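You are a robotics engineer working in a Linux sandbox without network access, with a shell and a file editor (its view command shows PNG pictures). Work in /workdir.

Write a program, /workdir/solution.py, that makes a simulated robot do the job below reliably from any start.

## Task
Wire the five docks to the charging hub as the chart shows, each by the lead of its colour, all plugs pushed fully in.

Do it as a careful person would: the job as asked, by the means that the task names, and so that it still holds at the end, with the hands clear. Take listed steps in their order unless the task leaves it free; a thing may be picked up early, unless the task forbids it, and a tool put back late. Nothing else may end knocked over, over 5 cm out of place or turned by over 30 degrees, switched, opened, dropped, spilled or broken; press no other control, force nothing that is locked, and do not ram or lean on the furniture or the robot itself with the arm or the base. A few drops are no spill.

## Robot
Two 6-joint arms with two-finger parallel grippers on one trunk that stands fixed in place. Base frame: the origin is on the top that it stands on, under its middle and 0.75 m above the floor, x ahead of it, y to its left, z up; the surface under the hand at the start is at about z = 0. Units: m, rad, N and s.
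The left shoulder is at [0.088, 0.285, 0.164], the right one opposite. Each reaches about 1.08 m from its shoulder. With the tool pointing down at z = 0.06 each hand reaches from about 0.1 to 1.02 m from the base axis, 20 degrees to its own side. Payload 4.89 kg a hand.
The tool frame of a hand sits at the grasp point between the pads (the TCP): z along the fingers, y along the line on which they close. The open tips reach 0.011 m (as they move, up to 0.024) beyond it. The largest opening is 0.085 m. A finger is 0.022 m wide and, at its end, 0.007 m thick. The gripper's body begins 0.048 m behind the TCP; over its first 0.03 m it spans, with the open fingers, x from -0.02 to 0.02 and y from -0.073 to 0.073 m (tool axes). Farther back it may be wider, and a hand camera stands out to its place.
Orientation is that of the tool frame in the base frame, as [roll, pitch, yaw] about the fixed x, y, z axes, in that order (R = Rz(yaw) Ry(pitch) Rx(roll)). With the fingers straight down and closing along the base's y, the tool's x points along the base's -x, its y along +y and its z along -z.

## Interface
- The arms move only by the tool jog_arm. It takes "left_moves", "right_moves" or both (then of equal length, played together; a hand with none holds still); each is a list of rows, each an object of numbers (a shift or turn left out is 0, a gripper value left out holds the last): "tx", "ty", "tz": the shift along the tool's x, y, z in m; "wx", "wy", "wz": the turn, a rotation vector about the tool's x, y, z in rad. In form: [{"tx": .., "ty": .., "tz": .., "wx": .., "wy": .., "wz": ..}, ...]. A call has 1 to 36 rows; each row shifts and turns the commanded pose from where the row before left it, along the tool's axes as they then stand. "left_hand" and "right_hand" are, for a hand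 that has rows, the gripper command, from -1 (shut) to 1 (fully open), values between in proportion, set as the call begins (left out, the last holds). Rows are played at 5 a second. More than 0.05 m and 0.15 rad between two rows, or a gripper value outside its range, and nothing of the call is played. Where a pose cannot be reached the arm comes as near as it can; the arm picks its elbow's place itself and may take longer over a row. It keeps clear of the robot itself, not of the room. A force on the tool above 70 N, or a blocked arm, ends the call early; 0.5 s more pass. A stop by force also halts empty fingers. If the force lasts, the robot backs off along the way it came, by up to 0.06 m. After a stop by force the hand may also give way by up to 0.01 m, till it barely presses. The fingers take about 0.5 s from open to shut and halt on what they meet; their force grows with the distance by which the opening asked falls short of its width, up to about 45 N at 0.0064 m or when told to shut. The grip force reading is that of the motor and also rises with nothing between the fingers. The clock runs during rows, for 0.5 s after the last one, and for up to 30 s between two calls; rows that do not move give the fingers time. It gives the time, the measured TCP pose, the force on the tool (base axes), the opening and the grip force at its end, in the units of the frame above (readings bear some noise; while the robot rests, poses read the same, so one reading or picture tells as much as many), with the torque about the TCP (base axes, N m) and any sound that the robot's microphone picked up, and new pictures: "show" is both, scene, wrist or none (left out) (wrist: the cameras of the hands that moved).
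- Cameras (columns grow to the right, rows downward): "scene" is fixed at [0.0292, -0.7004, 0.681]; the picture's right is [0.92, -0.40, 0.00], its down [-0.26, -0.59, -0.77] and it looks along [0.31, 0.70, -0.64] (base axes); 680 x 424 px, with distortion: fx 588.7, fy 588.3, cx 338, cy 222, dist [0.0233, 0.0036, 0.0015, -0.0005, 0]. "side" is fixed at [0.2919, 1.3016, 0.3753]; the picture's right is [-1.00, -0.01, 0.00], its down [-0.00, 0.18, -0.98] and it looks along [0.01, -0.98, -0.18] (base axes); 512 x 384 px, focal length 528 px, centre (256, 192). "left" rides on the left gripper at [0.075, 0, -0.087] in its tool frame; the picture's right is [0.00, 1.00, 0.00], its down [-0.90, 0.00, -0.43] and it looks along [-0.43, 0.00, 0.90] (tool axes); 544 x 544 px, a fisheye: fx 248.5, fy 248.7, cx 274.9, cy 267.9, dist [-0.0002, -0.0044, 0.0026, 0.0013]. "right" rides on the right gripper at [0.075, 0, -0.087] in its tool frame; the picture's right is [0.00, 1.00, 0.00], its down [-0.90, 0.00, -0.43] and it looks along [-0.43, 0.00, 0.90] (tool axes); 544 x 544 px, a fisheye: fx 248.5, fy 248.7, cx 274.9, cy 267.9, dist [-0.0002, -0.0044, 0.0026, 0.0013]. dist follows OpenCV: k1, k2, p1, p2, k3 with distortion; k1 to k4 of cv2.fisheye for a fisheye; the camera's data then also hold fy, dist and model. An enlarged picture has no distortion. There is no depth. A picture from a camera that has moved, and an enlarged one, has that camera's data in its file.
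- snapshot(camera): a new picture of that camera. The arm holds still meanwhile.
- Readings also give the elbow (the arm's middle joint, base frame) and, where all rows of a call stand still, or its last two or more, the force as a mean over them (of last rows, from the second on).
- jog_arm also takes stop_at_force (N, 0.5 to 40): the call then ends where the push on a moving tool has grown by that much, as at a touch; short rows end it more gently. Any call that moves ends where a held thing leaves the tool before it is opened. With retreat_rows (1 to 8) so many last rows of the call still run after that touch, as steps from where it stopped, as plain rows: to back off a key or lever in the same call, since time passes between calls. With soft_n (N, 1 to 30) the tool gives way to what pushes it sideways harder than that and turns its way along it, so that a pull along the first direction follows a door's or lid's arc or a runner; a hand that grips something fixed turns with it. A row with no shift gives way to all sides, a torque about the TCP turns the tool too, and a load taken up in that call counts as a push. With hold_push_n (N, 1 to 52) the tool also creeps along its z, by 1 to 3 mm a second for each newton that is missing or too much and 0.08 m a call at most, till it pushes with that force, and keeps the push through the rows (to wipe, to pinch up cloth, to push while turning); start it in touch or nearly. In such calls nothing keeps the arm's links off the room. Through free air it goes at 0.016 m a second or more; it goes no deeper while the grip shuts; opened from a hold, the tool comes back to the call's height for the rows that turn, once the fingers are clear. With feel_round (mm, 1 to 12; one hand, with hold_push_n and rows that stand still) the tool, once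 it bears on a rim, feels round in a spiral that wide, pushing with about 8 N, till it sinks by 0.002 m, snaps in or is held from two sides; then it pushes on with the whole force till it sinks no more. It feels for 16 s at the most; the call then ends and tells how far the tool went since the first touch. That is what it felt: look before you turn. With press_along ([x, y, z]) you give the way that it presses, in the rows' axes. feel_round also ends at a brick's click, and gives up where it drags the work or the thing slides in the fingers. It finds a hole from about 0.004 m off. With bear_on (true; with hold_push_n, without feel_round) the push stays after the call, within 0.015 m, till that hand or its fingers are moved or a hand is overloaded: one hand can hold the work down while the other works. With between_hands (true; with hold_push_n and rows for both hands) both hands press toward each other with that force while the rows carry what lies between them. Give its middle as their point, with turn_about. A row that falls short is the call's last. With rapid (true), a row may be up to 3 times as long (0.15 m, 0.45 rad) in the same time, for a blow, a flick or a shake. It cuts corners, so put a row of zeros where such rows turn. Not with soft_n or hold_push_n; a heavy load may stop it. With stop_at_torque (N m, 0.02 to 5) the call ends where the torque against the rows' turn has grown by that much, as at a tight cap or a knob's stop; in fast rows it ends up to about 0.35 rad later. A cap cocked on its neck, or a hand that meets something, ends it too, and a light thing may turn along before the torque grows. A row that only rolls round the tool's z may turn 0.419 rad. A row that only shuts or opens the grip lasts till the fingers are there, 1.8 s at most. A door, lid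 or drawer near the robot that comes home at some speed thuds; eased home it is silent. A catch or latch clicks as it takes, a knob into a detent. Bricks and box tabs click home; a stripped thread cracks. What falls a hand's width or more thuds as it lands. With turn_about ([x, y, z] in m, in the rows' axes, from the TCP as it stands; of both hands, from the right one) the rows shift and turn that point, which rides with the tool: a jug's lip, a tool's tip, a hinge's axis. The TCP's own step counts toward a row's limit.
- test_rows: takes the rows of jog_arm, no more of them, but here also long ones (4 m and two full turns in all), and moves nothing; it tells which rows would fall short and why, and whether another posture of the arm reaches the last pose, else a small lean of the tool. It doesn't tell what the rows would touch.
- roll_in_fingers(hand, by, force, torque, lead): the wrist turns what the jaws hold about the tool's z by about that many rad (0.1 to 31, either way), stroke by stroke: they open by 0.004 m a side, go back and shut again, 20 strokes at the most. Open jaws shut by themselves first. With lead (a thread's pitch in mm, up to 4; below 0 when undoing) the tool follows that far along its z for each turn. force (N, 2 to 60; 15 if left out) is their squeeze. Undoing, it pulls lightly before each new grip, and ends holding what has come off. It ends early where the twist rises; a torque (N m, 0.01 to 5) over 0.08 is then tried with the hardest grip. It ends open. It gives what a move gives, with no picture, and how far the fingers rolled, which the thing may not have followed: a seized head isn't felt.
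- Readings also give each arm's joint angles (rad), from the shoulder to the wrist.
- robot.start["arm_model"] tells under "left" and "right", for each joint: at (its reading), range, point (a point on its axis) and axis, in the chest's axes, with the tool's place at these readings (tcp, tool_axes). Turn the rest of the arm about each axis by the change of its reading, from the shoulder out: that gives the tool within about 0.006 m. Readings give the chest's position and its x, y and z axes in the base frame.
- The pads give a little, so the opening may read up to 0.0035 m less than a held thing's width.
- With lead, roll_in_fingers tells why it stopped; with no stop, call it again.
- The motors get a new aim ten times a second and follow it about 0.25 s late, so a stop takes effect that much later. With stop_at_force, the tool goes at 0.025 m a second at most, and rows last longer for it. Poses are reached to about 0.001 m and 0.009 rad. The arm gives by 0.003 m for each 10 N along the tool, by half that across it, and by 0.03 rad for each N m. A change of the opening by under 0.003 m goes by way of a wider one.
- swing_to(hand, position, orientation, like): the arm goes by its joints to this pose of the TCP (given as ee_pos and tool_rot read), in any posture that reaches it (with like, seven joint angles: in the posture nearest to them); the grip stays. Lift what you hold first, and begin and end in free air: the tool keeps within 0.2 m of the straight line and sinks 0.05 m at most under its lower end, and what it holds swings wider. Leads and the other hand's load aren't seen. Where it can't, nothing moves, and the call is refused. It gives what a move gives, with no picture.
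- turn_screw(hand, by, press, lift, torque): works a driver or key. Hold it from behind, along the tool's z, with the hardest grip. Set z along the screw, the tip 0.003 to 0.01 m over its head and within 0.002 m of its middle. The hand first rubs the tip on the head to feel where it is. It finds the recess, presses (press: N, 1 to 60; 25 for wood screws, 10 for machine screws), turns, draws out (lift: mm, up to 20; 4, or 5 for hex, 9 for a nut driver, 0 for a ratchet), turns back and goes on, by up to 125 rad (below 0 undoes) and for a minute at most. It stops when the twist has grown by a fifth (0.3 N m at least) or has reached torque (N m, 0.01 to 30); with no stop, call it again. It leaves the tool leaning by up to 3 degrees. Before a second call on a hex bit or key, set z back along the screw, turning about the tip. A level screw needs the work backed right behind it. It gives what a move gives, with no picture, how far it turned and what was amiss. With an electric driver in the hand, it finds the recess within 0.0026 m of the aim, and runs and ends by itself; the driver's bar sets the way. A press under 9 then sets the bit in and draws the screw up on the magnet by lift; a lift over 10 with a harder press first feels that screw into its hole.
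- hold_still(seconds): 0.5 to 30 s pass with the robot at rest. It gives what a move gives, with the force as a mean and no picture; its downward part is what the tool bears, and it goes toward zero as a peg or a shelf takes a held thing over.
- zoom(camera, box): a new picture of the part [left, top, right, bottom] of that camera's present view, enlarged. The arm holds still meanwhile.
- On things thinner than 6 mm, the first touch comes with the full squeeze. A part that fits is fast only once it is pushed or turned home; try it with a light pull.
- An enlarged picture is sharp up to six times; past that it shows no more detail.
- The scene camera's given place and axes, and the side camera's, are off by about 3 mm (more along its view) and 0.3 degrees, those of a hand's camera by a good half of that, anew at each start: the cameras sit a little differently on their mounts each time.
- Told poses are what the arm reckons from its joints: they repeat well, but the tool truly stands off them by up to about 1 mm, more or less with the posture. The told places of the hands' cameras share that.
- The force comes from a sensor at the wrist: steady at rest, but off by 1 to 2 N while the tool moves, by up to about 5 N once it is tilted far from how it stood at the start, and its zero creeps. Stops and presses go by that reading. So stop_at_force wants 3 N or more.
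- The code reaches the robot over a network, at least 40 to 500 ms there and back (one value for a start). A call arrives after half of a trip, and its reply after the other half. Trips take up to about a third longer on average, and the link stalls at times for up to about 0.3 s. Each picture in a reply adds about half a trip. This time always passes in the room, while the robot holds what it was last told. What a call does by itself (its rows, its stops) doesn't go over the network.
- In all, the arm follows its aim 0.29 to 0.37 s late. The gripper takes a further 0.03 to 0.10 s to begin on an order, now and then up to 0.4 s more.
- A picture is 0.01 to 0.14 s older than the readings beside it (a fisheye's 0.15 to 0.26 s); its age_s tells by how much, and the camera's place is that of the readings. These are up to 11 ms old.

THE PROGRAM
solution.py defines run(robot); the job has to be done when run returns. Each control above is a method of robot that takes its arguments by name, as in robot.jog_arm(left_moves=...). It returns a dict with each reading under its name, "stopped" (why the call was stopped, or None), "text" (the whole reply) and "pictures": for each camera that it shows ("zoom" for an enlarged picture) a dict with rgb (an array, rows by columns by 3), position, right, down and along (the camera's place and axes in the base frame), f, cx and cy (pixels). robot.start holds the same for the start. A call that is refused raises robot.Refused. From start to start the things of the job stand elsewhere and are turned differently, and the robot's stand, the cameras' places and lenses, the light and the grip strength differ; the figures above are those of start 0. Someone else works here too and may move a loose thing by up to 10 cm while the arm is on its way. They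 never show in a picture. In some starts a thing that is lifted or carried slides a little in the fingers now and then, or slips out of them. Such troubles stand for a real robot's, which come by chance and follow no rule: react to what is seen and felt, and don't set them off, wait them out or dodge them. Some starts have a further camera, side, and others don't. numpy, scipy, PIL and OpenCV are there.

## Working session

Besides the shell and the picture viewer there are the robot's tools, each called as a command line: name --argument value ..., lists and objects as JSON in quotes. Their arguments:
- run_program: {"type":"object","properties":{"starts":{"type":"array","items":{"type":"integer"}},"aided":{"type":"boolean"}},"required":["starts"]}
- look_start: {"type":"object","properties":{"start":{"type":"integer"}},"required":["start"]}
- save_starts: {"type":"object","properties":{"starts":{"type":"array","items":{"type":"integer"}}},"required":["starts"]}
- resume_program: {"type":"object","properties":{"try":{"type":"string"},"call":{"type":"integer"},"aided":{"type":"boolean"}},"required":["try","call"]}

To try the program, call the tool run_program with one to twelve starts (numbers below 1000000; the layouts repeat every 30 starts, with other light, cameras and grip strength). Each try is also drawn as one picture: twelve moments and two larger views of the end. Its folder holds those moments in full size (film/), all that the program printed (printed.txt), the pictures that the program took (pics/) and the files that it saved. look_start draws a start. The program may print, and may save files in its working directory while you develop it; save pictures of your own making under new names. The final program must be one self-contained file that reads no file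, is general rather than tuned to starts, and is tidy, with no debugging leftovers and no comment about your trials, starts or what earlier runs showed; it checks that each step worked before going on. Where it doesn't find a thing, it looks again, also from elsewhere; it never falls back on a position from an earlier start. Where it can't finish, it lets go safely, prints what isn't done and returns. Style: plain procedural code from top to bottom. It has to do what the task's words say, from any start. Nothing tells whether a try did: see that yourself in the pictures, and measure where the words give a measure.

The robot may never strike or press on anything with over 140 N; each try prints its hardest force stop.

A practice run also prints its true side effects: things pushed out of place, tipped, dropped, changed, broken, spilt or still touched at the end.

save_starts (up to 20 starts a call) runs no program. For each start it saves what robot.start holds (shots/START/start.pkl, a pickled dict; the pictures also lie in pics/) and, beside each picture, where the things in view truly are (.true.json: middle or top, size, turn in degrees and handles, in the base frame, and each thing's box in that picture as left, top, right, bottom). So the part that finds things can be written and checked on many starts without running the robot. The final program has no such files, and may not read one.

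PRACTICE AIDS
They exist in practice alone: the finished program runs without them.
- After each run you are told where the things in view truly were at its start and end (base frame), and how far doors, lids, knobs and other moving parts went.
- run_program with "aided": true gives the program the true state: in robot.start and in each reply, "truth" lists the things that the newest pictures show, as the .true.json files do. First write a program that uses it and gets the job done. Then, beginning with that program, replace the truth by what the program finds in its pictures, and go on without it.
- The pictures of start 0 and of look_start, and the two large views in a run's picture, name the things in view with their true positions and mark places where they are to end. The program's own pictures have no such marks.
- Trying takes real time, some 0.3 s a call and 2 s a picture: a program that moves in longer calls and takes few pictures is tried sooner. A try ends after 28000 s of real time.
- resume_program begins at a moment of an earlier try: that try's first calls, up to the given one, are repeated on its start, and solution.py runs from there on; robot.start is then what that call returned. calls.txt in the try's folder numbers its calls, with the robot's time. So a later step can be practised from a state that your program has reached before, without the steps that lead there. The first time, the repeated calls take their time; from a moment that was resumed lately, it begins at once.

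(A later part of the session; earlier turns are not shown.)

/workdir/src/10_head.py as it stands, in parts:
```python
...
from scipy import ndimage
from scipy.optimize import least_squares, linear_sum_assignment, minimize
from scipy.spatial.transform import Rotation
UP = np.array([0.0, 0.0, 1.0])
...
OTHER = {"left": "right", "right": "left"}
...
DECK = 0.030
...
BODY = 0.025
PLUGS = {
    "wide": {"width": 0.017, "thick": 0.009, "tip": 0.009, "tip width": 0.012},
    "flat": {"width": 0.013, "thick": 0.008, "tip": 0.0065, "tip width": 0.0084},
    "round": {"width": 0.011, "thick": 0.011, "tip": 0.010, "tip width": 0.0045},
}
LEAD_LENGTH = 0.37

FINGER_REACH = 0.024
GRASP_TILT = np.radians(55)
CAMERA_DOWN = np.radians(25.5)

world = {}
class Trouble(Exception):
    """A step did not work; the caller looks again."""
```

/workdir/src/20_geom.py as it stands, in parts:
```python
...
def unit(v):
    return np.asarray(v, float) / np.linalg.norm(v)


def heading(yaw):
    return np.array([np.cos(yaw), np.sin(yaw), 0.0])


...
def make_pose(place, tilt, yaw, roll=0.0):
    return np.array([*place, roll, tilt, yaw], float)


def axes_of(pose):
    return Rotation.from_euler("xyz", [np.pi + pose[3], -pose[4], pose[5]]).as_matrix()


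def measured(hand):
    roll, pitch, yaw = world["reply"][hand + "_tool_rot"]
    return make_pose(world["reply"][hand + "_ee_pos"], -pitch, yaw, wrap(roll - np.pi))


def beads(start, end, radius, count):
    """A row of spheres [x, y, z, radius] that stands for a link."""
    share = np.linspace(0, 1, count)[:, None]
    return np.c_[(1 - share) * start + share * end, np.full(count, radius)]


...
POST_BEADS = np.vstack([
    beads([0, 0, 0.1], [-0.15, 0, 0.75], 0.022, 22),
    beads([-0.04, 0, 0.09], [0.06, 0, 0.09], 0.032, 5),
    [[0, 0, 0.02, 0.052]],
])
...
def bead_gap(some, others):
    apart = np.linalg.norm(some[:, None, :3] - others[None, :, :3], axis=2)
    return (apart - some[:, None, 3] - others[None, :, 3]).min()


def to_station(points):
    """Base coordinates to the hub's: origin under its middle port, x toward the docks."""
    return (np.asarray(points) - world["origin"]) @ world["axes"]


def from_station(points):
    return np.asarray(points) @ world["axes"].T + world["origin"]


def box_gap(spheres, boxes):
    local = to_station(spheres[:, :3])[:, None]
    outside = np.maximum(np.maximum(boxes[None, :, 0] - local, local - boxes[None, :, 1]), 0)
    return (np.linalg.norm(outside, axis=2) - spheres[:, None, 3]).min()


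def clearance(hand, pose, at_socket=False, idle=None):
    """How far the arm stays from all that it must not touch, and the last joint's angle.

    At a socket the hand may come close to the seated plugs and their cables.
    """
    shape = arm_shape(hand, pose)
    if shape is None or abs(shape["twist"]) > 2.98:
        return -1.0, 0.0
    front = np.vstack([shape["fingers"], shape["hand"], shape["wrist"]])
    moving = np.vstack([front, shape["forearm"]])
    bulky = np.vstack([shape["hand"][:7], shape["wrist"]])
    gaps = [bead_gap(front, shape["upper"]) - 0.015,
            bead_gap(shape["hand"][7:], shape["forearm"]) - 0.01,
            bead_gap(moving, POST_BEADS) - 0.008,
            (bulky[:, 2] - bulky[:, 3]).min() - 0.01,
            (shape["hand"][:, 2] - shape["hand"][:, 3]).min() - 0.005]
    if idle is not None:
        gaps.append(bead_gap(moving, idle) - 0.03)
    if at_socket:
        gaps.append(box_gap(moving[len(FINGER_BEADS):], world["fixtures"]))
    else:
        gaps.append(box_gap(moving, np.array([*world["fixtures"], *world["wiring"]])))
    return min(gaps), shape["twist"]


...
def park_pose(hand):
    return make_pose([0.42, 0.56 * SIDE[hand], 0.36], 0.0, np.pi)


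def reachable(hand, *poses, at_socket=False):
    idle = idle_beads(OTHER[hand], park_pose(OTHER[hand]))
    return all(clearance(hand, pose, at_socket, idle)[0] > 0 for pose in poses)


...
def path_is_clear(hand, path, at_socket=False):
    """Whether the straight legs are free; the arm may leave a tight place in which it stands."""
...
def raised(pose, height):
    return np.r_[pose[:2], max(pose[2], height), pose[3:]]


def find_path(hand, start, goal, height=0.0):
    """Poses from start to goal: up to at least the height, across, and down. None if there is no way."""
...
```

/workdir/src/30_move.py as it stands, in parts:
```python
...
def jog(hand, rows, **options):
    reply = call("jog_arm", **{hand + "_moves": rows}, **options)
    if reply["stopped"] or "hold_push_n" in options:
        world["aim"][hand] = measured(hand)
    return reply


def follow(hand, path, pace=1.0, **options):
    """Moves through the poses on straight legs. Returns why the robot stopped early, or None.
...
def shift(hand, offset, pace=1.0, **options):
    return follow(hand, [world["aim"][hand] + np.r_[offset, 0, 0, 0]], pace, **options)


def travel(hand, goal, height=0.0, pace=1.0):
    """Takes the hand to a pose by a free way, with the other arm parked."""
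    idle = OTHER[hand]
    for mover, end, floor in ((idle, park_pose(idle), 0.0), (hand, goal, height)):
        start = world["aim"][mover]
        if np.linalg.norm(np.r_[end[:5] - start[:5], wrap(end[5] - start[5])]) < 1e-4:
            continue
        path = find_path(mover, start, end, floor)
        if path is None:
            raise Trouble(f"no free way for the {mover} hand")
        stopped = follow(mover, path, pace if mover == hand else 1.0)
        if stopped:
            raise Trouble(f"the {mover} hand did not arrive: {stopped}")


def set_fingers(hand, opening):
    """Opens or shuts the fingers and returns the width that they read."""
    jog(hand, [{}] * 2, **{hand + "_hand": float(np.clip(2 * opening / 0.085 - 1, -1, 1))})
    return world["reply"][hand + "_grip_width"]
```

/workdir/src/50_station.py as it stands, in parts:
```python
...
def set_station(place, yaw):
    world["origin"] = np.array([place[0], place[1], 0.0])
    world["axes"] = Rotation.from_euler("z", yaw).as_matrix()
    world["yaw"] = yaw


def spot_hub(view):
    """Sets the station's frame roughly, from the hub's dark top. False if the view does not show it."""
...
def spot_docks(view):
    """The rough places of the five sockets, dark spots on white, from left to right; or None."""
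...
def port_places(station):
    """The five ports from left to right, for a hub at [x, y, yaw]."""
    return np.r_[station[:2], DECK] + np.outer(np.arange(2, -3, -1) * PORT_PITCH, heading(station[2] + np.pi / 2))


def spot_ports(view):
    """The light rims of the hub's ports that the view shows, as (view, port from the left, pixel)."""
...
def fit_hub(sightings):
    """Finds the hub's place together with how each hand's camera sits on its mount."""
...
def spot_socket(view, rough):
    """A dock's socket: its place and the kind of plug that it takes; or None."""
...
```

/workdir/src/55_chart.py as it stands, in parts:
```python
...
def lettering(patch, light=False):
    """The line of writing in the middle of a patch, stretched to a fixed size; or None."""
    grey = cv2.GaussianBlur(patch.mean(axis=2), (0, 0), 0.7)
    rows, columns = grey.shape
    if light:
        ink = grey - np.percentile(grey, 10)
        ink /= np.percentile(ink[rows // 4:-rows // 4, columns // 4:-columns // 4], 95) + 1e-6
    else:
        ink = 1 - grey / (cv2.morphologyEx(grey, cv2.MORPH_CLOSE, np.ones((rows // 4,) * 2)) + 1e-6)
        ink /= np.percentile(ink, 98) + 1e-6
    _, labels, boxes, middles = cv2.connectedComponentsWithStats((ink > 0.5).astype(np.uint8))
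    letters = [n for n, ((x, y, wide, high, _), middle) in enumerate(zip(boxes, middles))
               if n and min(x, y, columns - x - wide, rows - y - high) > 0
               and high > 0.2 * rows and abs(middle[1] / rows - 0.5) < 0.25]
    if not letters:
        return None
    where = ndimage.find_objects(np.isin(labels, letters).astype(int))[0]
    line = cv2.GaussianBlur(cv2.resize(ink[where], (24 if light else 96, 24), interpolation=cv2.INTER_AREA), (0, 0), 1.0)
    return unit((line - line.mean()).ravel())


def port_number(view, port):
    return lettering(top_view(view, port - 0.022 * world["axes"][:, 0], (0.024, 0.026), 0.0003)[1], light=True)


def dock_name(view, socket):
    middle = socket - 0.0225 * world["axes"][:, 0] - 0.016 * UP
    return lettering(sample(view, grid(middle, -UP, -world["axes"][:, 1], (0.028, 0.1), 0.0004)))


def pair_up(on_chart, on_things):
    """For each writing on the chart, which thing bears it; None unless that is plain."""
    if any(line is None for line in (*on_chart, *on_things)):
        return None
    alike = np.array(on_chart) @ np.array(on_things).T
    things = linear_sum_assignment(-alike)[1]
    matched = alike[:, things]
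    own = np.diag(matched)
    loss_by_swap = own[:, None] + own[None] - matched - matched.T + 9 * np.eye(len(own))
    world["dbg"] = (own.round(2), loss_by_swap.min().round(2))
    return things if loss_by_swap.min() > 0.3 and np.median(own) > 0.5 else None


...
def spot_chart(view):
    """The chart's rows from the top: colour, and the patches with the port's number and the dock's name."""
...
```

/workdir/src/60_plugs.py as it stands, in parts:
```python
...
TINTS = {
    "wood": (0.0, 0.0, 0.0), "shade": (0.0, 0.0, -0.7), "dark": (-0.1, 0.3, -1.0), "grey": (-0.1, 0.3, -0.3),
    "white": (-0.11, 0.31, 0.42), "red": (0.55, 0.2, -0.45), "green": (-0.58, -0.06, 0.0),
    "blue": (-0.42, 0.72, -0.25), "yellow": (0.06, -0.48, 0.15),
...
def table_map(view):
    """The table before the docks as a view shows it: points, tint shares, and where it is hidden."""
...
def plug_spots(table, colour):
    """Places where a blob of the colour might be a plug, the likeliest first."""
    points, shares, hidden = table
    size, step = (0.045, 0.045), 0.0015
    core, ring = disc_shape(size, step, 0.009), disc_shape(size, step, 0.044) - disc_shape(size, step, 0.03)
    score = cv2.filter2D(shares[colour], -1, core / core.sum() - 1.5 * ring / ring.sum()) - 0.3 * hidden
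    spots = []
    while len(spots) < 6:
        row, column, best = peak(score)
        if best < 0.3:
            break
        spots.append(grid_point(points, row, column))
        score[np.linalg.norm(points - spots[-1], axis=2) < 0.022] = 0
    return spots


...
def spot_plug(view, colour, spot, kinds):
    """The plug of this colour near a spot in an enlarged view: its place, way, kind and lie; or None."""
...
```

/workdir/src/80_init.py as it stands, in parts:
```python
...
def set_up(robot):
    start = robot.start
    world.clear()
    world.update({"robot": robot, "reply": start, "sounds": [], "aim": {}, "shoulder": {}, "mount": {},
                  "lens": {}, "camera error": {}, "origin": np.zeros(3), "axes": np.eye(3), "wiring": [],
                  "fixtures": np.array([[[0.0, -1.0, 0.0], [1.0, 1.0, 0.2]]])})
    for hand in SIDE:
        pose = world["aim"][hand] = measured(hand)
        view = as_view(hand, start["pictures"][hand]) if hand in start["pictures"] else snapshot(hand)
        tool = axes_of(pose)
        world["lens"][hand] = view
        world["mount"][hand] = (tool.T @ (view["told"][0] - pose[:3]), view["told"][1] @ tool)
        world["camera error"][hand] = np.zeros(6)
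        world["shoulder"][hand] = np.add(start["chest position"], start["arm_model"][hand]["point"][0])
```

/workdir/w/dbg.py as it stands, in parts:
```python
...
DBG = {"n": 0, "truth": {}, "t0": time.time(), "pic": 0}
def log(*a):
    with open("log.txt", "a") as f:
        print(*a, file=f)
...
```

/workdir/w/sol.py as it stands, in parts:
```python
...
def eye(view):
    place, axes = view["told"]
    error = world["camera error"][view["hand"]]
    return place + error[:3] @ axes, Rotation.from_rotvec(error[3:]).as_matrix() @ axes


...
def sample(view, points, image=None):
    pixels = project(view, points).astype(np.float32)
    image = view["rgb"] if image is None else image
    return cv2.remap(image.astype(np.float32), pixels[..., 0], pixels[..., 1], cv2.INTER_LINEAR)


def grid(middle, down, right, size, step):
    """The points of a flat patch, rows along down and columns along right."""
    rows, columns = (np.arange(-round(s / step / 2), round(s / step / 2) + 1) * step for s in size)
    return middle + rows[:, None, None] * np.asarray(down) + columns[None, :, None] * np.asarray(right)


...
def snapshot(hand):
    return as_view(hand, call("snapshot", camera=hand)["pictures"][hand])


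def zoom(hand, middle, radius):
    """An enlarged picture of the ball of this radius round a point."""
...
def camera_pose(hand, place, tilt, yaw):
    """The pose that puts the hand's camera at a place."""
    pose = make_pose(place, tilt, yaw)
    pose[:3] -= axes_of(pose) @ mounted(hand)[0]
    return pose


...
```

```bash
cd /workdir; python3 - <<'E'
def sub(f,a,b):
    s=open(f).read(); assert a in s,(f,a); open(f,'w').write(s.replace(a,b))
sub('src/60_plugs.py','"grey": (-0.1, 0.3, -0.3),\n    "white": (-0.11, 0.31, 0.42)','"grey": (-0.1, 0.3, -0.4),\n    "white": (-0.11, 0.31, 0.3)')
sub('src/60_plugs.py','''    score = cv2.filter2D(shares[colour], -1, core / core.sum() - 1.5 * ring / ring.sum()) - 0.3 * hidden
''','''    score = cv2.filter2D(shares[colour], -1, core / core.sum() - ring / ring.sum()) - 0.2 * hidden
    score -= 0.5 * cv2.filter2D(1 - shares["wood"] - shares["shade"], -1, ring / ring.sum())
''')
sub('src/60_plugs.py','best < 0.3:','best < 0.2:')
sub('src/55_chart.py','''    _, labels, boxes, middles = cv2.connectedComponentsWithStats((ink > 0.5).astype(np.uint8))
    letters = [n for n, ((x, y, wide, high, _), middle) in enumerate(zip(boxes, middles))
               if n and min(x, y, columns - x - wide, rows - y - high) > 0
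               and high > 0.2 * rows and abs(middle[1] / rows - 0.5) < 0.25]
    if not letters:
        return None
    where = ndimage.find_objects(np.isin(labels, letters).astype(int))[0]
    line = cv2.GaussianBlur(cv2.resize(ink[where], (24 if light else 96, 24), interpolation=cv2.INTER_AREA), (0, 0), 1.0)
    return unit((line - line.mean()).ravel())
''','''    for level in (0.5, 0.65, 0.8):
        _, labels, boxes, middles = cv2.connectedComponentsWithStats((ink > level).astype(np.uint8))
        letters = [n for n, ((x, y, wide, high, _), middle) in enumerate(zip(boxes, middles))
                   if n and min(x, y, columns - x - wide, rows - y - high) > 0
                   and high > 0.2 * rows and abs(middle[1] / rows - 0.5) < 0.25]
        if letters:
            line = ink[ndimage.find_objects(np.isin(labels, letters).astype(int))[0]]
            line = cv2.resize(line, (24 if light else 96, 24), interpolation=cv2.INTER_AREA)
            line = cv2.GaussianBlur(line, (0, 0), 1.0)
            return unit((line - line.mean()).ravel())
    return None
''')
sub('src/55_chart.py','''    world["dbg"] = (own.round(2), loss_by_swap.min().round(2))
''','')
sub('src/20_geom.py','''    if idle is not None:
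        gaps.append(bead_gap(moving, idle) - 0.03)
''','''    if idle is not None:
        gaps.append(bead_gap(moving, idle) - 0.03)
    if world["held"] and world["held"]["hand"] == hand and world["held"]["anchor"] is not None:
        gaps.append(TETHER - np.linalg.norm(pose[:3] - world["held"]["anchor"]))
''')
sub('src/20_geom.py','bead_gap(front, shape["upper"]) - 0.015','bead_gap(front, shape["upper"]) - 0.025')
sub('src/10_head.py','''LEAD_LENGTH = 0.37

''','''TETHER = 0.30

''')
sub('src/10_head.py','CAMERA_DOWN = np.radians(25.5)\n','CRUISE = 0.14\nHANG = 0.42\n')
sub('src/10_head.py','"tip": 0.009, "tip width": 0.012}','"tip": 0.009}')
sub('src/10_head.py','"tip": 0.0065, "tip width": 0.0084}','"tip": 0.006}')
sub('src/10_head.py','"tip": 0.010, "tip width": 0.0045}','"tip": 0.010}')
sub('src/10_head.py','least_squares, linear_sum_assignment, minimize','least_squares, linear_sum_assignment')
sub('src/80_init.py','''"lens": {}, "camera error": {}, "origin": np.zeros(3), "axes": np.eye(3), "wiring": [],
                  "fixtures": np.array([[[0.0, -1.0, 0.0], [1.0, 1.0, 0.2]]])})
''','''"lens": {}, "camera error": {}, "wiring": [], "held": None, "out": "right",
                  "fixtures": np.array([[[0.0, -1.0, 0.0], [1.0, 1.0, 0.2]]])})
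    set_station([0, 0], 0.0)
''')
sub('src/30_move.py','def travel(hand, goal, height=0.0, pace=1.0):','def travel(hand, goal, height=CRUISE, pace=1.0):')
sub('src/30_move.py','''((idle, park_pose(idle), 0.0), (hand, goal, height)):''','''((idle, park_pose(idle), CRUISE), (hand, goal, height)):''')
sub('src/30_move.py','''            raise Trouble(f"the {mover} hand did not arrive: {stopped}")
''','''            raise Trouble(f"the {mover} hand did not arrive: {stopped}")
    world["out"] = hand


def hands():
    """Both hands, first the one that is not parked."""
    return [world["out"], OTHER[world["out"]]]
''')
E
cat > src/65_survey.py <<'E'
# ---------------------------------------------------------------- the survey

# Boxes in the station's frame that the arms keep out of: hub, docks, docked things, the leaning chart.
FIXTURES = np.array([
    [[-0.036, -0.125, 0.0], [0.024, 0.125, DECK]],
    [[0.088, -0.32, 0.0], [0.21, 0.32, DECK]],
    [[0.15, -0.32, 0.0], [0.21, 0.32, 0.19]],
    [[0.23, -0.36, 0.0], [0.5, 0.36, 0.15]],
    [[0.29, -0.36, 0.0], [0.5, 0.36, 0.28]],
])


def stand(place, tilt, yaw, among=None):
    """Brings a hand's camera to a place, fingers open. Returns that hand, or None if neither gets there."""
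    for hand in among or hands():
        pose = camera_pose(hand, place, tilt, yaw)
        if reachable(hand, pose):
            try:
                travel(hand, pose)
            except Trouble as trouble:
                print(trouble)
                continue
            if world["reply"][hand + "_grip_width"] < 0.07:
                set_fingers(hand, 0.085)
            return hand
    return None


def find_station():
    """Sets the station's frame roughly and returns the rough places of the docks' sockets."""
    for place in ([0.33, 0.0, 0.42], [0.42, -0.1, 0.45], [0.42, 0.1, 0.45], [0.25, 0.0, 0.45]):
        hand = stand(place, 0.0, np.pi)
        if hand:
            view = snapshot(hand)
            sockets = spot_docks(view) if spot_hub(view) else None
            if sockets:
                world["fixtures"] = FIXTURES
                return sockets
            set_station([0, 0], 0.0)
    raise Trouble("the hub and its docks are not to be seen")


def measure_hub():
    """Looks at the ports from several sides with each hand; this also calibrates the cameras."""
    middle, sightings = from_station([0, 0, DECK]), []
    for hand in hands():
        for turn, height in ((0, 0.33), (1.2, 0.33), (1.2, 0.17), (0, 0.17), (-1.2, 0.17), (-1.2, 0.33)):
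            if stand(middle + height * UP, 0.2, world["yaw"] + np.pi + turn, [hand]):
                sightings += spot_ports(zoom(hand, middle, 0.3 * height + 0.005))
    if len(sightings) < 15 or fit_hub(sightings) > 0.0015:
        raise Trouble("the hub's ports could not be measured")
    return [{"place": place, "kind": "wide"} for place in port_places([*world["origin"][:2], world["yaw"]])]


def measure_dock(rough):
    """A dock's socket, with the lettering on the dock's front."""
    for offset in ([-0.13, 0, 0.17], [-0.11, 0, 0.22], [-0.12, 0.08, 0.2], [-0.12, -0.08, 0.2], [-0.15, 0, 0.3]):
        hand = stand(rough + world["axes"] @ offset, -0.3, world["yaw"] + np.pi)
        if hand:
            view = zoom(hand, rough - 0.01 * world["axes"][:, 0], 0.06)
            socket = spot_socket(view, rough)
            name = dock_name(view, socket["place"]) if socket else None
            if name is not None:
                return {**socket, "name": name}
    raise Trouble("a dock's socket or name could not be made out")


def zoom_on(hand, patches):
    points = np.reshape(patches, (-1, 3))
    return zoom(hand, points.mean(axis=0), 0.55 * np.ptp(points, axis=0).max() + 0.02)


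def read_chart(ports, docks):
    """The leads that the chart asks for, each with its colour, port and dock."""
    yaw = world["yaw"] + np.pi
    for aside, high in ((0.0, 0.0), (0.08, 0.03), (-0.08, 0.03), (0.0, 0.06), (0.15, 0.0), (-0.15, 0.0)):
        hand = stand(from_station([0.0, aside / 3, 0.34 + high]), 0.1, yaw)
        view = hand and zoom(hand, from_station([0, 0, DECK]), 0.105)
        hand = hand and stand(from_station([0.1, aside, 0.42 + high]), -0.55, yaw)
        rows = hand and spot_chart(snapshot(hand))
        if not rows:
            continue
        numbers = zoom_on(hand, [row["number"] for row in rows])
        names = zoom_on(hand, [row["name"] for row in rows])
        port_of = pair_up([lettering(sample(numbers, row["number"]), light=True) for row in rows],
                          [port_number(view, port["place"]) for port in ports])
        dock_of = pair_up([lettering(sample(names, row["name"])) for row in rows], [dock["name"] for dock in docks])
        if port_of is not None and dock_of is not None:
            return [{"colour": row["colour"], "hub": ports[port], "dock": docks[dock]}
                    for row, port, dock in zip(rows, port_of, dock_of)]
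    raise Trouble("the chart could not be read")


E
cat > src/70_handle.py <<'E'
# ---------------------------------------------------------------- taking up and laying down

def yaw_of(way):
    return np.arctan2(way[1], way[0])


def anchor_of(lead):
    """Where the lead is fast, if one of its plugs is seated."""
    seated = [lead[end] for end in ("hub", "dock") if lead[end].get("seated")]
    return seated[0]["place"] + 0.036 * UP if seated else None


def find_plug(lead, kind):
    """The lead's loose plug of this kind; failing that, its other loose plug."""
    kinds = [lead[end]["kind"] for end in ("hub", "dock") if not lead[end].get("seated")]
    x, y = lead["last seen"][:2]
    front = world["origin"][0] - 0.09
    other = None
    for number, place in enumerate(([np.clip(x, 0.22, 0.42), np.clip(0.7 * y, -0.2, 0.2)], [front, 0.0], [0.34, 0.2],
                                    [0.34, -0.2], [front + 0.12, 0.0], [0.22, 0.1], [0.22, -0.1])):
        hand = stand([*place, 0.38], 0.1, np.pi)
        if not hand:
            continue
        table = world["table"] = table_map(snapshot(hand))
        for spot in plug_spots(table, lead["colour"]):
            plug = spot_plug(zoom(hand, spot, 0.045), lead["colour"], spot, kinds)
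            if plug and plug["kind"] == kind:
                lead["last seen"] = plug["front"]
                return plug
            other = other or plug
        if other and number > 0:
            return other
    raise Trouble(f"no loose {lead['colour']} plug is to be seen")


def grip_width(plug):
    return PLUGS[plug["kind"]]["thick" if plug["on_edge"] else "width"]


def crowded(plug, behind, length):
    """Whether something lies where the fingertips come down beside a plug."""
    across = np.cross(UP, plug["way"])
    bare = plug["shares"]["wood"] + plug["shares"]["shade"]
    for side in (-1, 1):
        middle = plug["front"] - behind * plug["way"] + side * (plug["seen width"] / 2 + 0.008) * across
        if (sample(plug["view"], grid(middle, plug["way"], across, (length, 0.011), 0.0005), bare) < 0.4).mean() > 0.04:
            return True
    return False


def leaning_grasp(front, way):
    """The hand leans over the cable, and a lower corner of each pad takes the plug's side."""
    pose = make_pose([*(front - 0.017 * way)[:2], 0.0015], GRASP_TILT, yaw_of(way))
    pose[:3] += axes_of(pose) @ [0.011, 0.0, 0.0005 - FINGER_REACH]
    return pose


def upright_grasp(front, way, about_turn, tips=0.0015):
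    return make_pose([*(front - BODY / 2 * way)[:2], tips + FINGER_REACH], 0.0, yaw_of(way) + about_turn)


def above(pose, height):
    return pose + np.r_[0, 0, height, 0, 0, 0]


def socket_pose(socket, offset=(0.0, 0.0, 0.0)):
    """The pose with the tip of a plug in the leaning grasp at this offset from a socket's mouth."""
    kind = PLUGS[socket["kind"]]
    grasp = leaning_grasp(np.zeros(3), heading(0.0))
    tip = axes_of(grasp).T @ ([kind["tip"], 0.0, kind["thick"] / 2] - grasp[:3])
    pose = make_pose(socket["place"] + world["axes"] @ offset, GRASP_TILT - np.pi / 2, world["yaw"] + np.pi)
    pose[:3] -= axes_of(pose) @ tip
    return pose


def can_grasp(hand, pose):
    return reachable(hand, pose, at_socket=True) and reachable(hand, above(pose, 0.04), above(pose, 0.1), raised(pose, CRUISE))


def hands_for(front, way, socket):
    """The hands that can take a plug lying like this and put it into the socket."""
    return [hand for hand in hands() if can_grasp(hand, leaning_grasp(front, way))
            and reachable(hand, socket_pose(socket), socket_pose(socket, [-0.012, 0, 0.07]), at_socket=True)]


def grasp(hand, lead, plug, pose_for):
    """Hovers over a plug, looks once more, and shuts the fingers on it."""
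    travel(hand, above(pose_for(plug), 0.04))
    set_fingers(hand, 0.042)
    spot = np.r_[(plug["front"] - BODY / 2 * plug["way"])[:2], 0.005]
    kinds = [lead[end]["kind"] for end in ("hub", "dock") if not lead[end].get("seated")]
    now = spot_plug(zoom(hand, spot, 0.04), plug["colour"], spot, kinds)
    if not now or np.linalg.norm(now["front"] - plug["front"]) > 0.012 or now["way"] @ plug["way"] < 0.95:
        raise Trouble("the plug is no longer where it was")
    if (now["kind"], now["on_edge"]) != (plug["kind"], plug["on_edge"]):
        raise Trouble("from close by the plug lies differently")
    pose, width = pose_for(now), grip_width(now)
    follow(hand, [above(pose, 0.02)], **{hand + "_hand": finger_order(width + 0.011)})
    if follow(hand, [pose], stop_at_force=6) and measured(hand)[2] > pose[2] + 0.0015:
        raise Trouble("the fingers came down on something")
    held = set_fingers(hand, 0.0)
    if abs(held - width) > 0.0022:
        set_fingers(hand, held + 0.01)
        raise Trouble(f"the fingers hold {held * 1000:.0f} mm in place of {width * 1000:.0f} mm")
    world["held"] = {"hand": hand, "lead": lead, "plug": now, "pose": pose, "anchor": anchor_of(lead)}


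def carry(hand, path, pace=0.5):
    if not path_is_clear(hand, [world["aim"][hand], *path]):
        raise Trouble("no free way with the lead")
    stopped = follow(hand, path, pace)
    if stopped:
        raise Trouble(f"stopped while carrying: {stopped}")


def room_at(points, colour):
    """How much bare table there is round each point, the lead of this colour aside."""
    map_points, shares, hidden = world["table"]
    bare = (cv2.blur(shares["wood"] + shares["shade"] + shares[colour], (3, 3)) > 0.5) & ~hidden
    room = ndimage.distance_transform_edt(bare) * 0.0015
    cells = (np.asarray(points) - map_points[0, 0]) @ -world["axes"][:, :2] / 0.0015
    return ndimage.map_coordinates(room, cells.T, order=1)


def by_room(lies, colour):
    """Sorts (front, way, liking) by the room for a plug that lies so."""
    rooms = [np.minimum(room_at([front - back * way for front, way, _ in lies], colour), 0.05) for back in (0.0, 0.035)]
    worth = np.minimum(*rooms) + [liking for _, _, liking in lies]
    return [lies[n][:2] for n in np.argsort(-worth)]


def hang_pose(place, yaw, height=HANG):
    return make_pose([place[0], place[1], height], 0.0, yaw)


def lift_whole(hand):
    """Lifts a lead by the plug in the hand till its other end hangs free."""
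    pose = world["aim"][hand]
    inward = np.array([0.3, 0.0]) - pose[:2]
    for share in (0.0, 0.2, 0.4, 0.7):
        top = hang_pose(pose[:2] + share * inward, pose[5])
        if reachable(hand, top) and find_path(hand, pose, top, 0.1):
            return travel(hand, top, 0.1, 0.5)
    raise Trouble("no room to lift the lead")


def trail_path(landing, way, yaw):
    """Poses that set a hanging lead's lower end on the table and draw the cable out along a way."""
    return [hang_pose(landing, yaw), hang_pose(landing + 0.02 * way, yaw, 0.3), hang_pose(landing + 0.19 * way, yaw, 0.15)]


def lies_round(place, side):
    """Ways for a plug to lie before the hub, pointing away from a place."""
    return [(place * [1, 1, 0] + reach * heading(yaw), heading(yaw), -0.008 * abs(turn + side * 0.9) - 0.1 * abs(reach - 0.22))
            for turn in np.radians(np.arange(-90, 91, 10)) for reach in (0.18, 0.22, 0.25)
            for yaw in [world["yaw"] + np.pi + turn]]


def bring_to_hub(hand, lead):
    """Carries a lead by its wide plug to the hub, leaving the other plug where it is easily taken."""
    port, dock = lead["hub"]["place"], lead["dock"]["place"]
    lift_whole(hand)
    lies = [lie for lie in lies_round(port, np.sign(to_station(dock)[1] - to_station(port)[1]))
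            if abs(lie[1] @ world["axes"][:, 1]) > 0.45]
    for front, way in by_room(lies, lead["colour"]):
        side = np.sign(way @ world["axes"][:, 1])
        path = trail_path(front - 0.02 * way, -way, world["yaw"] - side * np.pi / 2)
        if reachable(hand, *path) and all(hands_for(front + slip * way, way, lead["dock"]) for slip in (-0.03, 0.02)):
            travel(hand, path[0], HANG, 0.35)
            carry(hand, [np.r_[pose[:5], world["aim"][hand][5]] for pose in path[1:]], 0.4)
            lead["last seen"] = front
            return
    raise Trouble("no place for the lead's other end")


def lift_tethered(hand):
    pose, anchor = world["aim"][hand], world["held"]["anchor"]
    nearer = raised(pose + np.r_[0.2 * (anchor - pose[:3])[:2], 0, 0, 0, 0], CRUISE)
    for path in ([above(pose, 0.04), nearer], [raised(pose, CRUISE)]):
        if path_is_clear(hand, [pose, *path]):
            return carry(hand, path)
    raise Trouble("no room to lift the plug")


def set_down(hand, pose):
    """Lowers the plug in the hand to the table at a pose and lets go."""
    travel(hand, above(pose, 0.03), min(world["aim"][hand][2], CRUISE), 0.5)
    follow(hand, [above(pose, -0.001)], stop_at_force=4)
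    let_go(hand)


def let_go(hand):
    """Opens the fingers a little and draws them back."""
    world["held"] = None
    set_fingers(hand, world["reply"][hand + "_grip_width"] + 0.011)
    back = world["aim"][hand] + np.r_[axes_of(world["aim"][hand]) @ [0, 0, -0.035], 0, 0, 0]
    follow(hand, [back, raised(back, CRUISE)], 0.7)


def lay_anew(hand, socket):
    """Lays the plug in the hand on bare table, flat, so that it can be taken for the socket."""
    held = world["held"]
    lead, plug, free = held["lead"], held["plug"], held["anchor"] is None
    if free:
        lies = [(np.array([x, y, 0.0]), heading(yaw), -0.03 * np.hypot(x - plug["front"][0], y - plug["front"][1]))
                for x in np.arange(0.12, world["origin"][0] - 0.06, 0.025) for y in np.arange(-0.2, 0.21, 0.025)
                for yaw in np.radians([-100, -70, 70, 100])]
        lift_whole(hand)
    else:
        lies = lies_round(held["anchor"], np.sign(to_station(plug["front"])[1]))
        if world["aim"][hand][2] < CRUISE - 0.01:
            lift_tethered(hand)
    for front, way in by_room(lies, lead["colour"]):
        turn = yaw_of(way) - yaw_of(plug["way"])
        offset = Rotation.from_euler("z", turn).apply(held["pose"][:3] - plug["front"] * [1, 1, 0])
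        pose = make_pose(front + offset, held["pose"][4], held["pose"][5] + turn)
        rolls = [above(pose, -0.002) + [0, 0, 0, roll, 0, 0] for roll in (-0.8, 0.8)] if plug["on_edge"] else [pose]
        pose = next((pose for pose in rolls if can_grasp(hand, pose)), None)
        if pose is None or not all(hands_for(front + slip * way, way, socket) for slip in (-0.015, 0.015)):
            continue
        if free:
            path = trail_path(front - 0.25 * way, way, pose[5])
            if not reachable(hand, *path) or box_gap(beads(front, front - 0.3 * way, 0.02, 8), FIXTURES) < 0 \
                    or bead_gap(beads(front, front - 0.3 * way, 0.02, 8), POST_BEADS) < 0:
                continue
            travel(hand, path[0], HANG, 0.35)
            carry(hand, [np.r_[pose[:5], world["aim"][hand][5]] for pose in path[1:]], 0.4)
        lead["last seen"] = front
        return set_down(hand, pose)
    raise Trouble("no place to lay the plug")


def move_plug(lead, plug, socket):
    """Takes a plug from straight above and lays it elsewhere."""
    tips = 0.0043 if crowded(plug, BODY / 2, 0.024) else 0.0015
    near_hand = "left" if plug["front"][1] > 0 else "right"
    for hand in hands() if abs(plug["front"][1]) < 0.1 else (near_hand, OTHER[near_hand]):
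        for about_turn in sorted((0.0, np.pi), key=lambda turn: np.cos(yaw_of(plug["way"]) + turn)):
            if can_grasp(hand, upright_grasp(plug["front"], plug["way"], about_turn, tips)):
                grasp(hand, lead, plug, lambda seen: upright_grasp(seen["front"], seen["way"], about_turn, tips))
                return lay_anew(hand, socket)
    raise Trouble("no hand gets at the plug")


E
cat > src/75_insert.py <<'E'
# ---------------------------------------------------------------- plugging in

def press(hand, force, **options):
    down = axes_of(world["aim"][hand]).T @ -UP
    return jog(hand, [{}] * 3, hold_push_n=force, press_along=[float(part) for part in down], **options)


def pull_force(hand):
    return -world["reply"][hand + "_force"][2]


def holds_fast(hand):
    """Tries the plug with a light pull."""
    start = measured(hand)
    world["aim"][hand] = start
    before = pull_force(hand)
    return before


def plug_in(hand, socket):
    """Feels the plug in the hand into a socket, pushes it home and lets go."""
    tip = PLUGS[socket["kind"]]["tip"]
    travel(hand, socket_pose(socket, [-0.012, 0, 0.07]), CRUISE, 0.5)
    inspect(hand)
    for come_from, radius in (([-0.012, 0.0], 4), ([-0.012, 0.008], 7)):
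        follow(hand, [socket_pose(socket, [*come_from, 0.015])], 0.4, stop_at_force=8)
        if not follow(hand, [socket_pose(socket, [*come_from, -0.008])], 0.05, stop_at_force=3):
            raise Trouble("the plug did not touch down")
        deck = measured(hand)[2]
        extra = deck - socket_pose(socket)[2]
        follow(hand, [socket_pose(socket, [*come_from, extra + 0.002]), socket_pose(socket, [0, 0, extra + 0.002])], 0.2)
        world["sounds"].clear()
        follow(hand, [socket_pose(socket, [0, 0, extra - 0.003])], 0.04, stop_at_force=3)
        press(hand, 16, feel_round=radius)
        depth = deck - measured(hand)[2]
        print(f"{socket['kind']} extra {extra*1000:.1f} depth {depth*1000:.1f} {world['sounds']} off {(measured(hand)-socket_pose(socket))[:2]*1000}")
        if "snap" in world["sounds"]:
            socket["seated"] = True
            world["wiring"].append(to_station(socket["place"]) + [[-0.006, -0.01, -DECK], [0.006, 0.01, 0.045]])
            let_go(hand)
            return
        shift(hand, 0.02 * UP, 0.2)
    shift(hand, 0.06 * UP, 0.4)
    raise Trouble("the plug did not go in")


def tidy_up(socket):
    """After a step that failed: lays down what a hand still holds, and lifts the hands clear."""
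    hand = world["out"]
    if world["held"] and world["reply"][hand + "_grip_width"] > 0.003:
        try:
            lay_anew(hand, socket)
        except Trouble as trouble:
            print(trouble)
            follow(hand, [np.r_[world["aim"][hand][:2], 0.03, world["aim"][hand][3:]]], stop_at_force=4)
            let_go(hand)
    world["held"] = None


def connect(lead, end):
    """Seats one end of a lead."""
    socket = lead[end]
    for _ in range(8):
        try:
            plug = find_plug(lead, socket["kind"])
            ready = plug["kind"] == socket["kind"] and not plug["on_edge"] and not crowded(plug, 0.018, 0.012)
            able = hands_for(plug["front"], plug["way"], socket) if ready else []
            print(lead["colour"], end, plug["kind"], plug["on_edge"], ready, able, plug["front"], np.degrees(yaw_of(plug["way"])).round(), round(plug["misfit"], 2))
            if not able:
                move_plug(lead, plug, socket)
                continue
            grasp(able[0], lead, plug, lambda seen: leaning_grasp(seen["front"], seen["way"]))
            if anchor_of(lead) is None:
                bring_to_hub(able[0], lead)
            else:
                lift_tethered(able[0])
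            plug_in(able[0], socket)
            return True
        except Trouble as trouble:
            print(f"{lead['colour']} lead, {end} end: {trouble}")
            tidy_up(socket)
    return False


E
cat > src/90_run.py <<'E'
def place_leads(leads):
    """Notes where each lead lies, and sorts those first that lie among the hub and the docks."""
    hand = stand(from_station([-0.05, 0.0, 0.42]), 0.05, np.pi)
    table = table_map(snapshot(hand))
    for lead in leads:
        spots = plug_spots(table, lead["colour"])
        lead["last seen"] = spots[0] if spots else from_station([-0.1, 0.0, 0.0])
        cable = table[0][(table[1][lead["colour"]] > 0.7) & ~table[2]]
        lead["rear"] = max((to_station(spot)[0] for spot in spots[:2]), default=-1)
    return sorted(leads, key=lambda lead: lead["rear"] < -0.03)


def run(robot):
    set_up(robot)
    sockets = find_station()
    ports = measure_hub()
    docks = [measure_dock(rough) for rough in sockets]
    leads = place_leads(read_chart(ports, docks))
    print([(l["colour"], to_station(l["hub"]["place"])[1].round(3), to_station(l["dock"]["place"])[:2].round(4).tolist()) for l in leads])
    for lead in leads:
        if connect(lead, "hub"):
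            connect(lead, "dock")
    hand = stand(from_station([-0.05, 0.0, 0.42]), 0.05, np.pi)
    snapshot(hand)
    travel(hand, park_pose(hand))
E
python3 - <<'E'
def sub(f,a,b):
    s=open(f).read(); assert a in s,(f,a); open(f,'w').write(s.replace(a,b))
sub('/workdir/src/30_move.py','''def set_fingers(hand, opening):''','''def finger_order(opening):
    return float(np.clip(2 * opening / 0.085 - 1, -1, 1))


def set_fingers(hand, opening):''')
sub('/workdir/src/30_move.py','float(np.clip(2 * opening / 0.085 - 1, -1, 1))})','finger_order(opening)})')
E
cat >> w/dbg.py <<'E'
_print = print
def print(*a, **k):
    if "file" in k:
        return _print(*a, **k)
    log("##", *a)
def inspect(hand):
    DBG["tag"] = "inhand " + world["held"]["lead"]["colour"] + " " + world["held"]["plug"]["kind"]
    pose = measured(hand)
    zoom(hand, pose[:3] + axes_of(pose) @ [-0.003, 0, 0.03], 0.04)
    DBG["tag"] = None
E
./build.sh w/dbg.py
```

```text
1249 solution.py
```

run_program --starts '[30,31]' --aided true

```text
start 30: the program ran to its end; ended at 2889 s after 819 calls; force stops 0; side effects: none; picture: runs/010_start30/film.png
truly, at the start (base frame, m): red charging lead middle [0.196, 0.275, 0.002]; red wide plug middle [0.205, 0.17, 0.005], turned -163.0 degrees; red small plug middle [0.247, 0.185, 0.004], turned -163.0 degrees; blue charging lead middle [0.259, 0.153, 0.004]; blue wide plug middle [0.171, 0.091, 0.005], turned 164.0 degrees; blue small plug middle [0.213, 0.078, 0.006], turned 164.0 degrees; green charging lead middle [0.204, -0.246, 0.002]; green wide plug middle [0.191, -0.142, 0.005], turned -5.0 degrees; green small plug middle [0.235, -0.147, 0.004], turned -5.0 degrees; yellow charging lead middle [0.386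, 0.278, 0.002]; yellow wide plug middle [0.368, 0.175, 0.005], turned -178.0 degrees; yellow small plug middle [0.412, 0.176, 0.006], turned -178.0 degrees; white charging lead middle [0.137, -0.147, 0.002]; white wide plug middle [0.174, -0.049, 0.005], turned -33.0 degrees; white small plug middle [0.21, -0.074, 0.004], turned -33.0 degrees; docked phone middle [0.548, 0.27, 0.105], turned -90.0 degrees
truly, at the end (base frame, m): red charging lead middle [0.418, 0.163, 0.101]; red wide plug middle [0.373, 0.041, 0.044], turned 91.0 degrees; red small plug middle [0.486, 0.269, 0.045], turned -92.0 degrees; blue charging lead middle [0.448, -0.116, 0.016]; blue wide plug middle [0.502, -0.073, 0.016], turned 41.0 degrees; blue small plug middle [0.423, -0.011, 0.006], turned 24.0 degrees; green charging lead middle [0.256, -0.045, 0.013]; green wide plug middle [0.196, -0.03, 0.009], turned 130.0 degrees; green small plug middle [0.26, 0.054, 0.004], turned 18.0 degrees; yellow charging lead middle [0.196, 0.048, 0.005]; yellow wide plug middle [0.12, 0.166, 0.011], turned -16.0 degrees; yellow small plug middle [0.13, -0.093, 0.006], turned 163.0 degrees; white charging lead middle [0.45, -0.173, 0.057]; white wide plug middle [0.373, -0.08, 0.044], turned 89.0 degrees; white small plug middle [0.486, -0.27, 0.045], turned 90.0 degrees; docked phone middle [0.548, 0.27, 0.105], turned -90.0 degrees

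start 31: the program crashed; ended at 1548 s after 439 calls; force stops 0; side effects: wand dock load tipped; wand dock load was pushed out of place; phone dock load is still touched; picture: runs/010_start31/film.png
truly, at the start (base frame, m): red charging lead middle [0.312, 0.207, 0.002]; red wide plug middle [0.238, 0.133, 0.005], turned 147.0 degrees; red small plug middle [0.275, 0.11, 0.004], turned 147.0 degrees; blue charging lead middle [0.182, 0.113, 0.002]; blue wide plug middle [0.191, 0.008, 0.005], turned -163.0 degrees; blue small plug middle [0.233, 0.02, 0.006], turned -163.0 degrees; green charging lead middle [0.223, -0.411, 0.002]; green wide plug middle [0.177, -0.317, 0.005], turned 14.0 degrees; green small plug middle [0.22, -0.307, 0.004], turned 14.0 degrees; yellow charging lead middle [0.428, 0.173, 0.002]; yellow wide plug middle [0.39, 0.076, 0.005], turned 168.0 degrees; yellow small plug middle [0.433, 0.066, 0.006], turned 168.0 degrees; white charging lead middle [0.296, -0.341, 0.002]; white wide plug middle [0.262, -0.241, 0.005], turned 7.0 degrees; white small plug middle [0.306, -0.237, 0.004], turned 7.0 degrees; docked phone middle [0.548, 0.17, 0.105], turned -90.0 degrees
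truly, at the end (base frame, m): red charging lead middle [0.314, 0.205, 0.002]; red wide plug middle [0.238, 0.134, 0.005], turned 145.0 degrees; red small plug middle [0.275, 0.109, 0.004], turned 145.0 degrees; blue charging lead middle [0.409, 0.062, 0.033]; blue wide plug middle [0.374, -0.019, 0.044], turned 89.0 degrees; blue small plug middle [0.399, 0.08, 0.01], turned -120.0 degrees; green charging lead middle [0.223, -0.411, 0.002]; green wide plug middle [0.177, -0.317, 0.005], turned 14.0 degrees; green small plug middle [0.22, -0.307, 0.004], turned 14.0 degrees; yellow charging lead middle [0.244, 0.1, 0.013]; yellow wide plug middle [0.266, 0.151, 0.012], turned -40.0 degrees; yellow small plug middle [0.203, 0.182, 0.006], turned 7.0 degrees; white charging lead middle [0.296, -0.341, 0.002]; white wide plug middle [0.262, -0.241, 0.005], turned 7.0 degrees; white small plug middle [0.306, -0.237, 0.004], turned 7.0 degrees; docked phone middle [0.55, 0.171, 0.105], turned -90.0 degrees
Traceback (most recent call last):
  File "solution.py", line 1210, in run
    snapshot(hand)
    ~~~~~~~~^^^^^^
  File "solution.py", line 376, in snapshot
    return as_view(hand, call("snapshot", camera=hand)["pictures"][hand])
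                         ~~~~^^^^^^^^^^^^^^^^^^^^^^^^^
  File "solution.py", line 1222, in call
    r = _call(name, **arguments)
  File "solution.py", line 229, in call
    reply = getattr(world["robot"], name)(**arguments)
Refused: no such camera
```

```bash
cd /workdir/runs; grep '^##' 010_start30/log.txt | cut -c1-200 | head -70; echo; grep '^##' 010_start31/log.txt | cut -c1-200 | head -50
```

```text
## [('yellow', np.float64(0.0), [0.112, -0.1353]), ('blue', np.float64(0.08), [0.1125, 0.1351]), ('red', np.float64(0.04), [0.1126, 0.27]), ('green', np.float64(-0.04), [0.1125, -0.0001]), ('white', n
## yellow hub wide False True ['left'] [0.3682 0.1626 0.0045] -88.0 0.01
## wide extra -0.2 depth 6.6 [] off [ 3.7294 26.6059]
## wide extra -4.0 depth 7.1 [] off [ 0.8294 46.6059]
## yellow lead, hub end: the plug did not go in
## yellow hub round False False [] [ 0.2598 -0.0953  0.0055] -107.0 0.01
## yellow hub wide False True [] [0.3156 0.2358 0.0045] -158.0 0.04
## yellow hub wide False True [] [0.2701 0.0519 0.0045] 112.0 0.01
## yellow hub wide False True [] [ 0.2776 -0.0015  0.0045] 130.0 0.01
## yellow hub wide True False [] [0.2731 0.0528 0.0085] -67.0 0.01
## yellow hub wide False True ['left', 'right'] [0.0943 0.1714 0.0045] 139.0 0.02
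## yellow lead, hub end: the fingers hold 9 mm in place of 17 mm
## yellow hub round False False [] [0.097  0.1736 0.0055] 137.0 0.02
## blue hub wide False True [] [0.1679 0.0787 0.0045] -106.0 0.01
## blue hub wide False True ['left', 'right'] [0.2695 0.0492 0.0045] 100.0 0.01
## wide extra -0.3 depth 10.9 [] off [ 1.9781 23.7061]
## wide extra -0.4 depth 11.1 [] off [-1.4219 18.4061]
## blue lead, hub end: the plug did not go in
## the left hand did not arrive: the hand fell short
## blue hub wide False True ['left'] [0.3422 0.3722 0.0045] -84.0 0.02
## wide extra -0.5 depth 33.0 [] off [-2.8219 41.5061]
## wide extra -1.6 depth 9.9 [] off [-3.7219 27.4061]
## blue lead, hub end: the plug did not go in
## the left hand did not arrive: the hand fell short
## blue hub wide False False [] [ 0.3013 -0.1648  0.0045] 154.0 0.1
## blue hub wide False True ['left'] [ 0.2699 -0.0297  0.0045] -90.0 0.01
## blue lead, hub end: the left hand did not arrive: the hand fell short
## blue hub wide False True ['left'] [ 0.2698 -0.0297  0.0045] -89.0 0.01
## wide extra -5.6 depth 18.9 [] off [-6.0219 32.2061]
## wide extra -5.3 depth 6.2 [] off [-7.9219 24.5061]
## blue lead, hub end: the plug did not go in
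## stopped while carrying: the hand fell short
## blue hub wide True False [] [ 0.4064 -0.0474  0.0085] 152.0 0.31
## blue lead, hub end: the plug is no longer where it was
## blue hub wide False False [] [ 0.4926 -0.0687  0.0045] 157.0 0.02
## blue lead, hub end: no hand gets at the plug
## red hub wide False True [] [0.2093 0.1592 0.0045] -72.0 0.0
## red hub wide False True ['left', 'right'] [0.243  0.1022 0.0045] 106.0 0.01
## wide extra -0.1 depth 9.6 ['snap'] off [-2.3963 -0.694 ]
## red dock flat False True ['left', 'right'] [0.2334 0.2335 0.004 ] 135.0 0.01
## flat extra -0.3 depth 6.5 ['snap'] off [-0.8729  0.699 ]
## green hub wide False False [] [ 0.1928 -0.1289  0.0045] 85.0 0.01
## green hub wide False True ['left'] [ 0.2946 -0.1482  0.0045] 96.0 0.0
## green lead, hub end: the left hand did not arrive: the hand fell short
## green hub wide False True ['left'] [ 0.2948 -0.1486  0.0045] 96.0 0.0
## wide extra -0.3 depth 1.4 [] off [ 5.955  19.1059]
## wide extra -0.5 depth 10.1 [] off [-0.845  41.3059]
## green lead, hub end: the plug did not go in
## green hub flat False False [] [ 0.208  -0.1642  0.004 ] -64.0 0.01
## green lead, hub end: the fingers hold 9 mm in place of 13 mm
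## green hub flat False False [] [ 0.2076 -0.1632  0.004 ] -59.0 0.01
## green lead, hub end: the fingers hold 9 mm in place of 13 mm
## green hub flat False False [] [ 0.208  -0.1627  0.004 ] -58.0 0.01
## green lead, hub end: the fingers hold 9 mm in place of 13 mm
## green hub wide True False [] [ 0.2083 -0.1624  0.0085] -57.0 0.01
## green lead, hub end: from close by the plug lies differently
## green hub wide True False [] [ 0.2084 -0.1625  0.0085] -57.0 0.01
## green lead, hub end: from close by the plug lies differently
## white hub wide False False [] [ 0.1806 -0.0367  0.0045] 55.0 0.02
## white hub wide False True ['right', 'left'] [0.2178 0.1509 0.0045] 101.0 0.01
## wide extra -1.5 depth 9.3 ['snap'] off [-1.6194 -0.2942]
## white dock flat False True ['right'] [ 0.2403 -0.3253  0.004 ] -129.0 0.01
## flat extra 0.7 depth 7.1 ['snap'] off [-0.8429 -0.0121]

## [('yellow', np.float64(0.0), [0.1118, -0.1352]), ('blue', np.float64(0.08), [0.1123, 0.1345]), ('red', np.float64(0.04), [0.1122, 0.2696]), ('green', np.float64(-0.04), [0.1118, -0.0004]), ('white'
## yellow hub wide False True ['left', 'right'] [0.3874 0.0645 0.0045] -102.0 0.01
## wide extra 0.7 depth 2.6 [] off [ 2.8529 19.7694]
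## wide extra 0.8 depth 2.6 [] off [ 6.1529 34.9694]
## yellow lead, hub end: the plug did not go in
## yellow hub wide False True [] [ 0.2662 -0.07    0.0045] -124.0 0.01
## yellow hub wide False True ['left', 'right'] [ 0.2192 -0.1245  0.0045] -83.0 0.01
## wide extra -1.4 depth 2.7 [] off [ 2.3529 19.9694]
## wide extra -1.7 depth 9.6 [] off [-1.1471 40.3694]
## yellow lead, hub end: the plug did not go in
## yellow hub wide False True ['left', 'right'] [ 0.1724 -0.083   0.0045] -130.0 0.01
## wide extra -0.7 depth 7.9 [] off [ 4.7529 18.2694]
## wide extra -4.1 depth 8.5 [] off [-0.4471 36.5694]
## yellow lead, hub end: the plug did not go in
## the left hand did not arrive: the hand fell short
## yellow hub wide True False [] [0.2712 0.1404 0.0085] -36.0 0.02
## yellow lead, hub end: from close by the plug lies differently
## yellow hub wide False False [] [0.2714 0.1407 0.0045] -33.0 0.01
## yellow lead, hub end: the fingers came down on something
## yellow hub wide False False [] [0.2711 0.1406 0.0045] -32.0 0.01
## yellow lead, hub end: the fingers came down on something
## yellow hub wide False False [] [0.2711 0.1406 0.0045] -31.0 0.02
## yellow lead, hub end: the fingers came down on something
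## blue hub wide False True [] [ 0.196  -0.0049  0.0045] -69.0 0.01
## blue hub wide False True ['left', 'right'] [ 0.1955 -0.0989  0.0045] -96.0 0.01
## wide extra 0.1 depth 9.3 ['snap'] off [-0.866  -0.4304]
## blue dock round False False [] [0.3177 0.2013 0.0055] 113.0 0.01
## blue dock round False True ['left', 'right'] [0.134  0.0656 0.0055] -170.0 0.01
## round extra -1.7 depth 17.9 [] off [-14.241   19.7476]
## round extra -1.7 depth 6.9 [] off [-0.241   0.6476]
## blue lead, dock end: the plug did not go in
## blue dock round False False [] [0.3256 0.2195 0.0055] 125.0 0.01
## blue dock round False True ['left', 'right'] [0.1388 0.0632 0.0055] -180.0 0.01
## round extra -0.9 depth 19.0 [] off [-17.041   17.2476]
## round extra 1.4 depth 32.8 [] off [-8.441  53.1476]
## blue lead, dock end: the plug did not go in
## stopped while carrying: the hand fell short
## no free way for the left hand
## no free way for the left hand
## no free way for the left hand
## no free way for the left hand
## no free way for the left hand
## no free way for the left hand
## no free way for the left hand
## no free way for the left hand
## no free way for the left hand
## no free way for the left hand
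## no free way for the left hand
## no free way for the left hand
## no free way for the left hand
```

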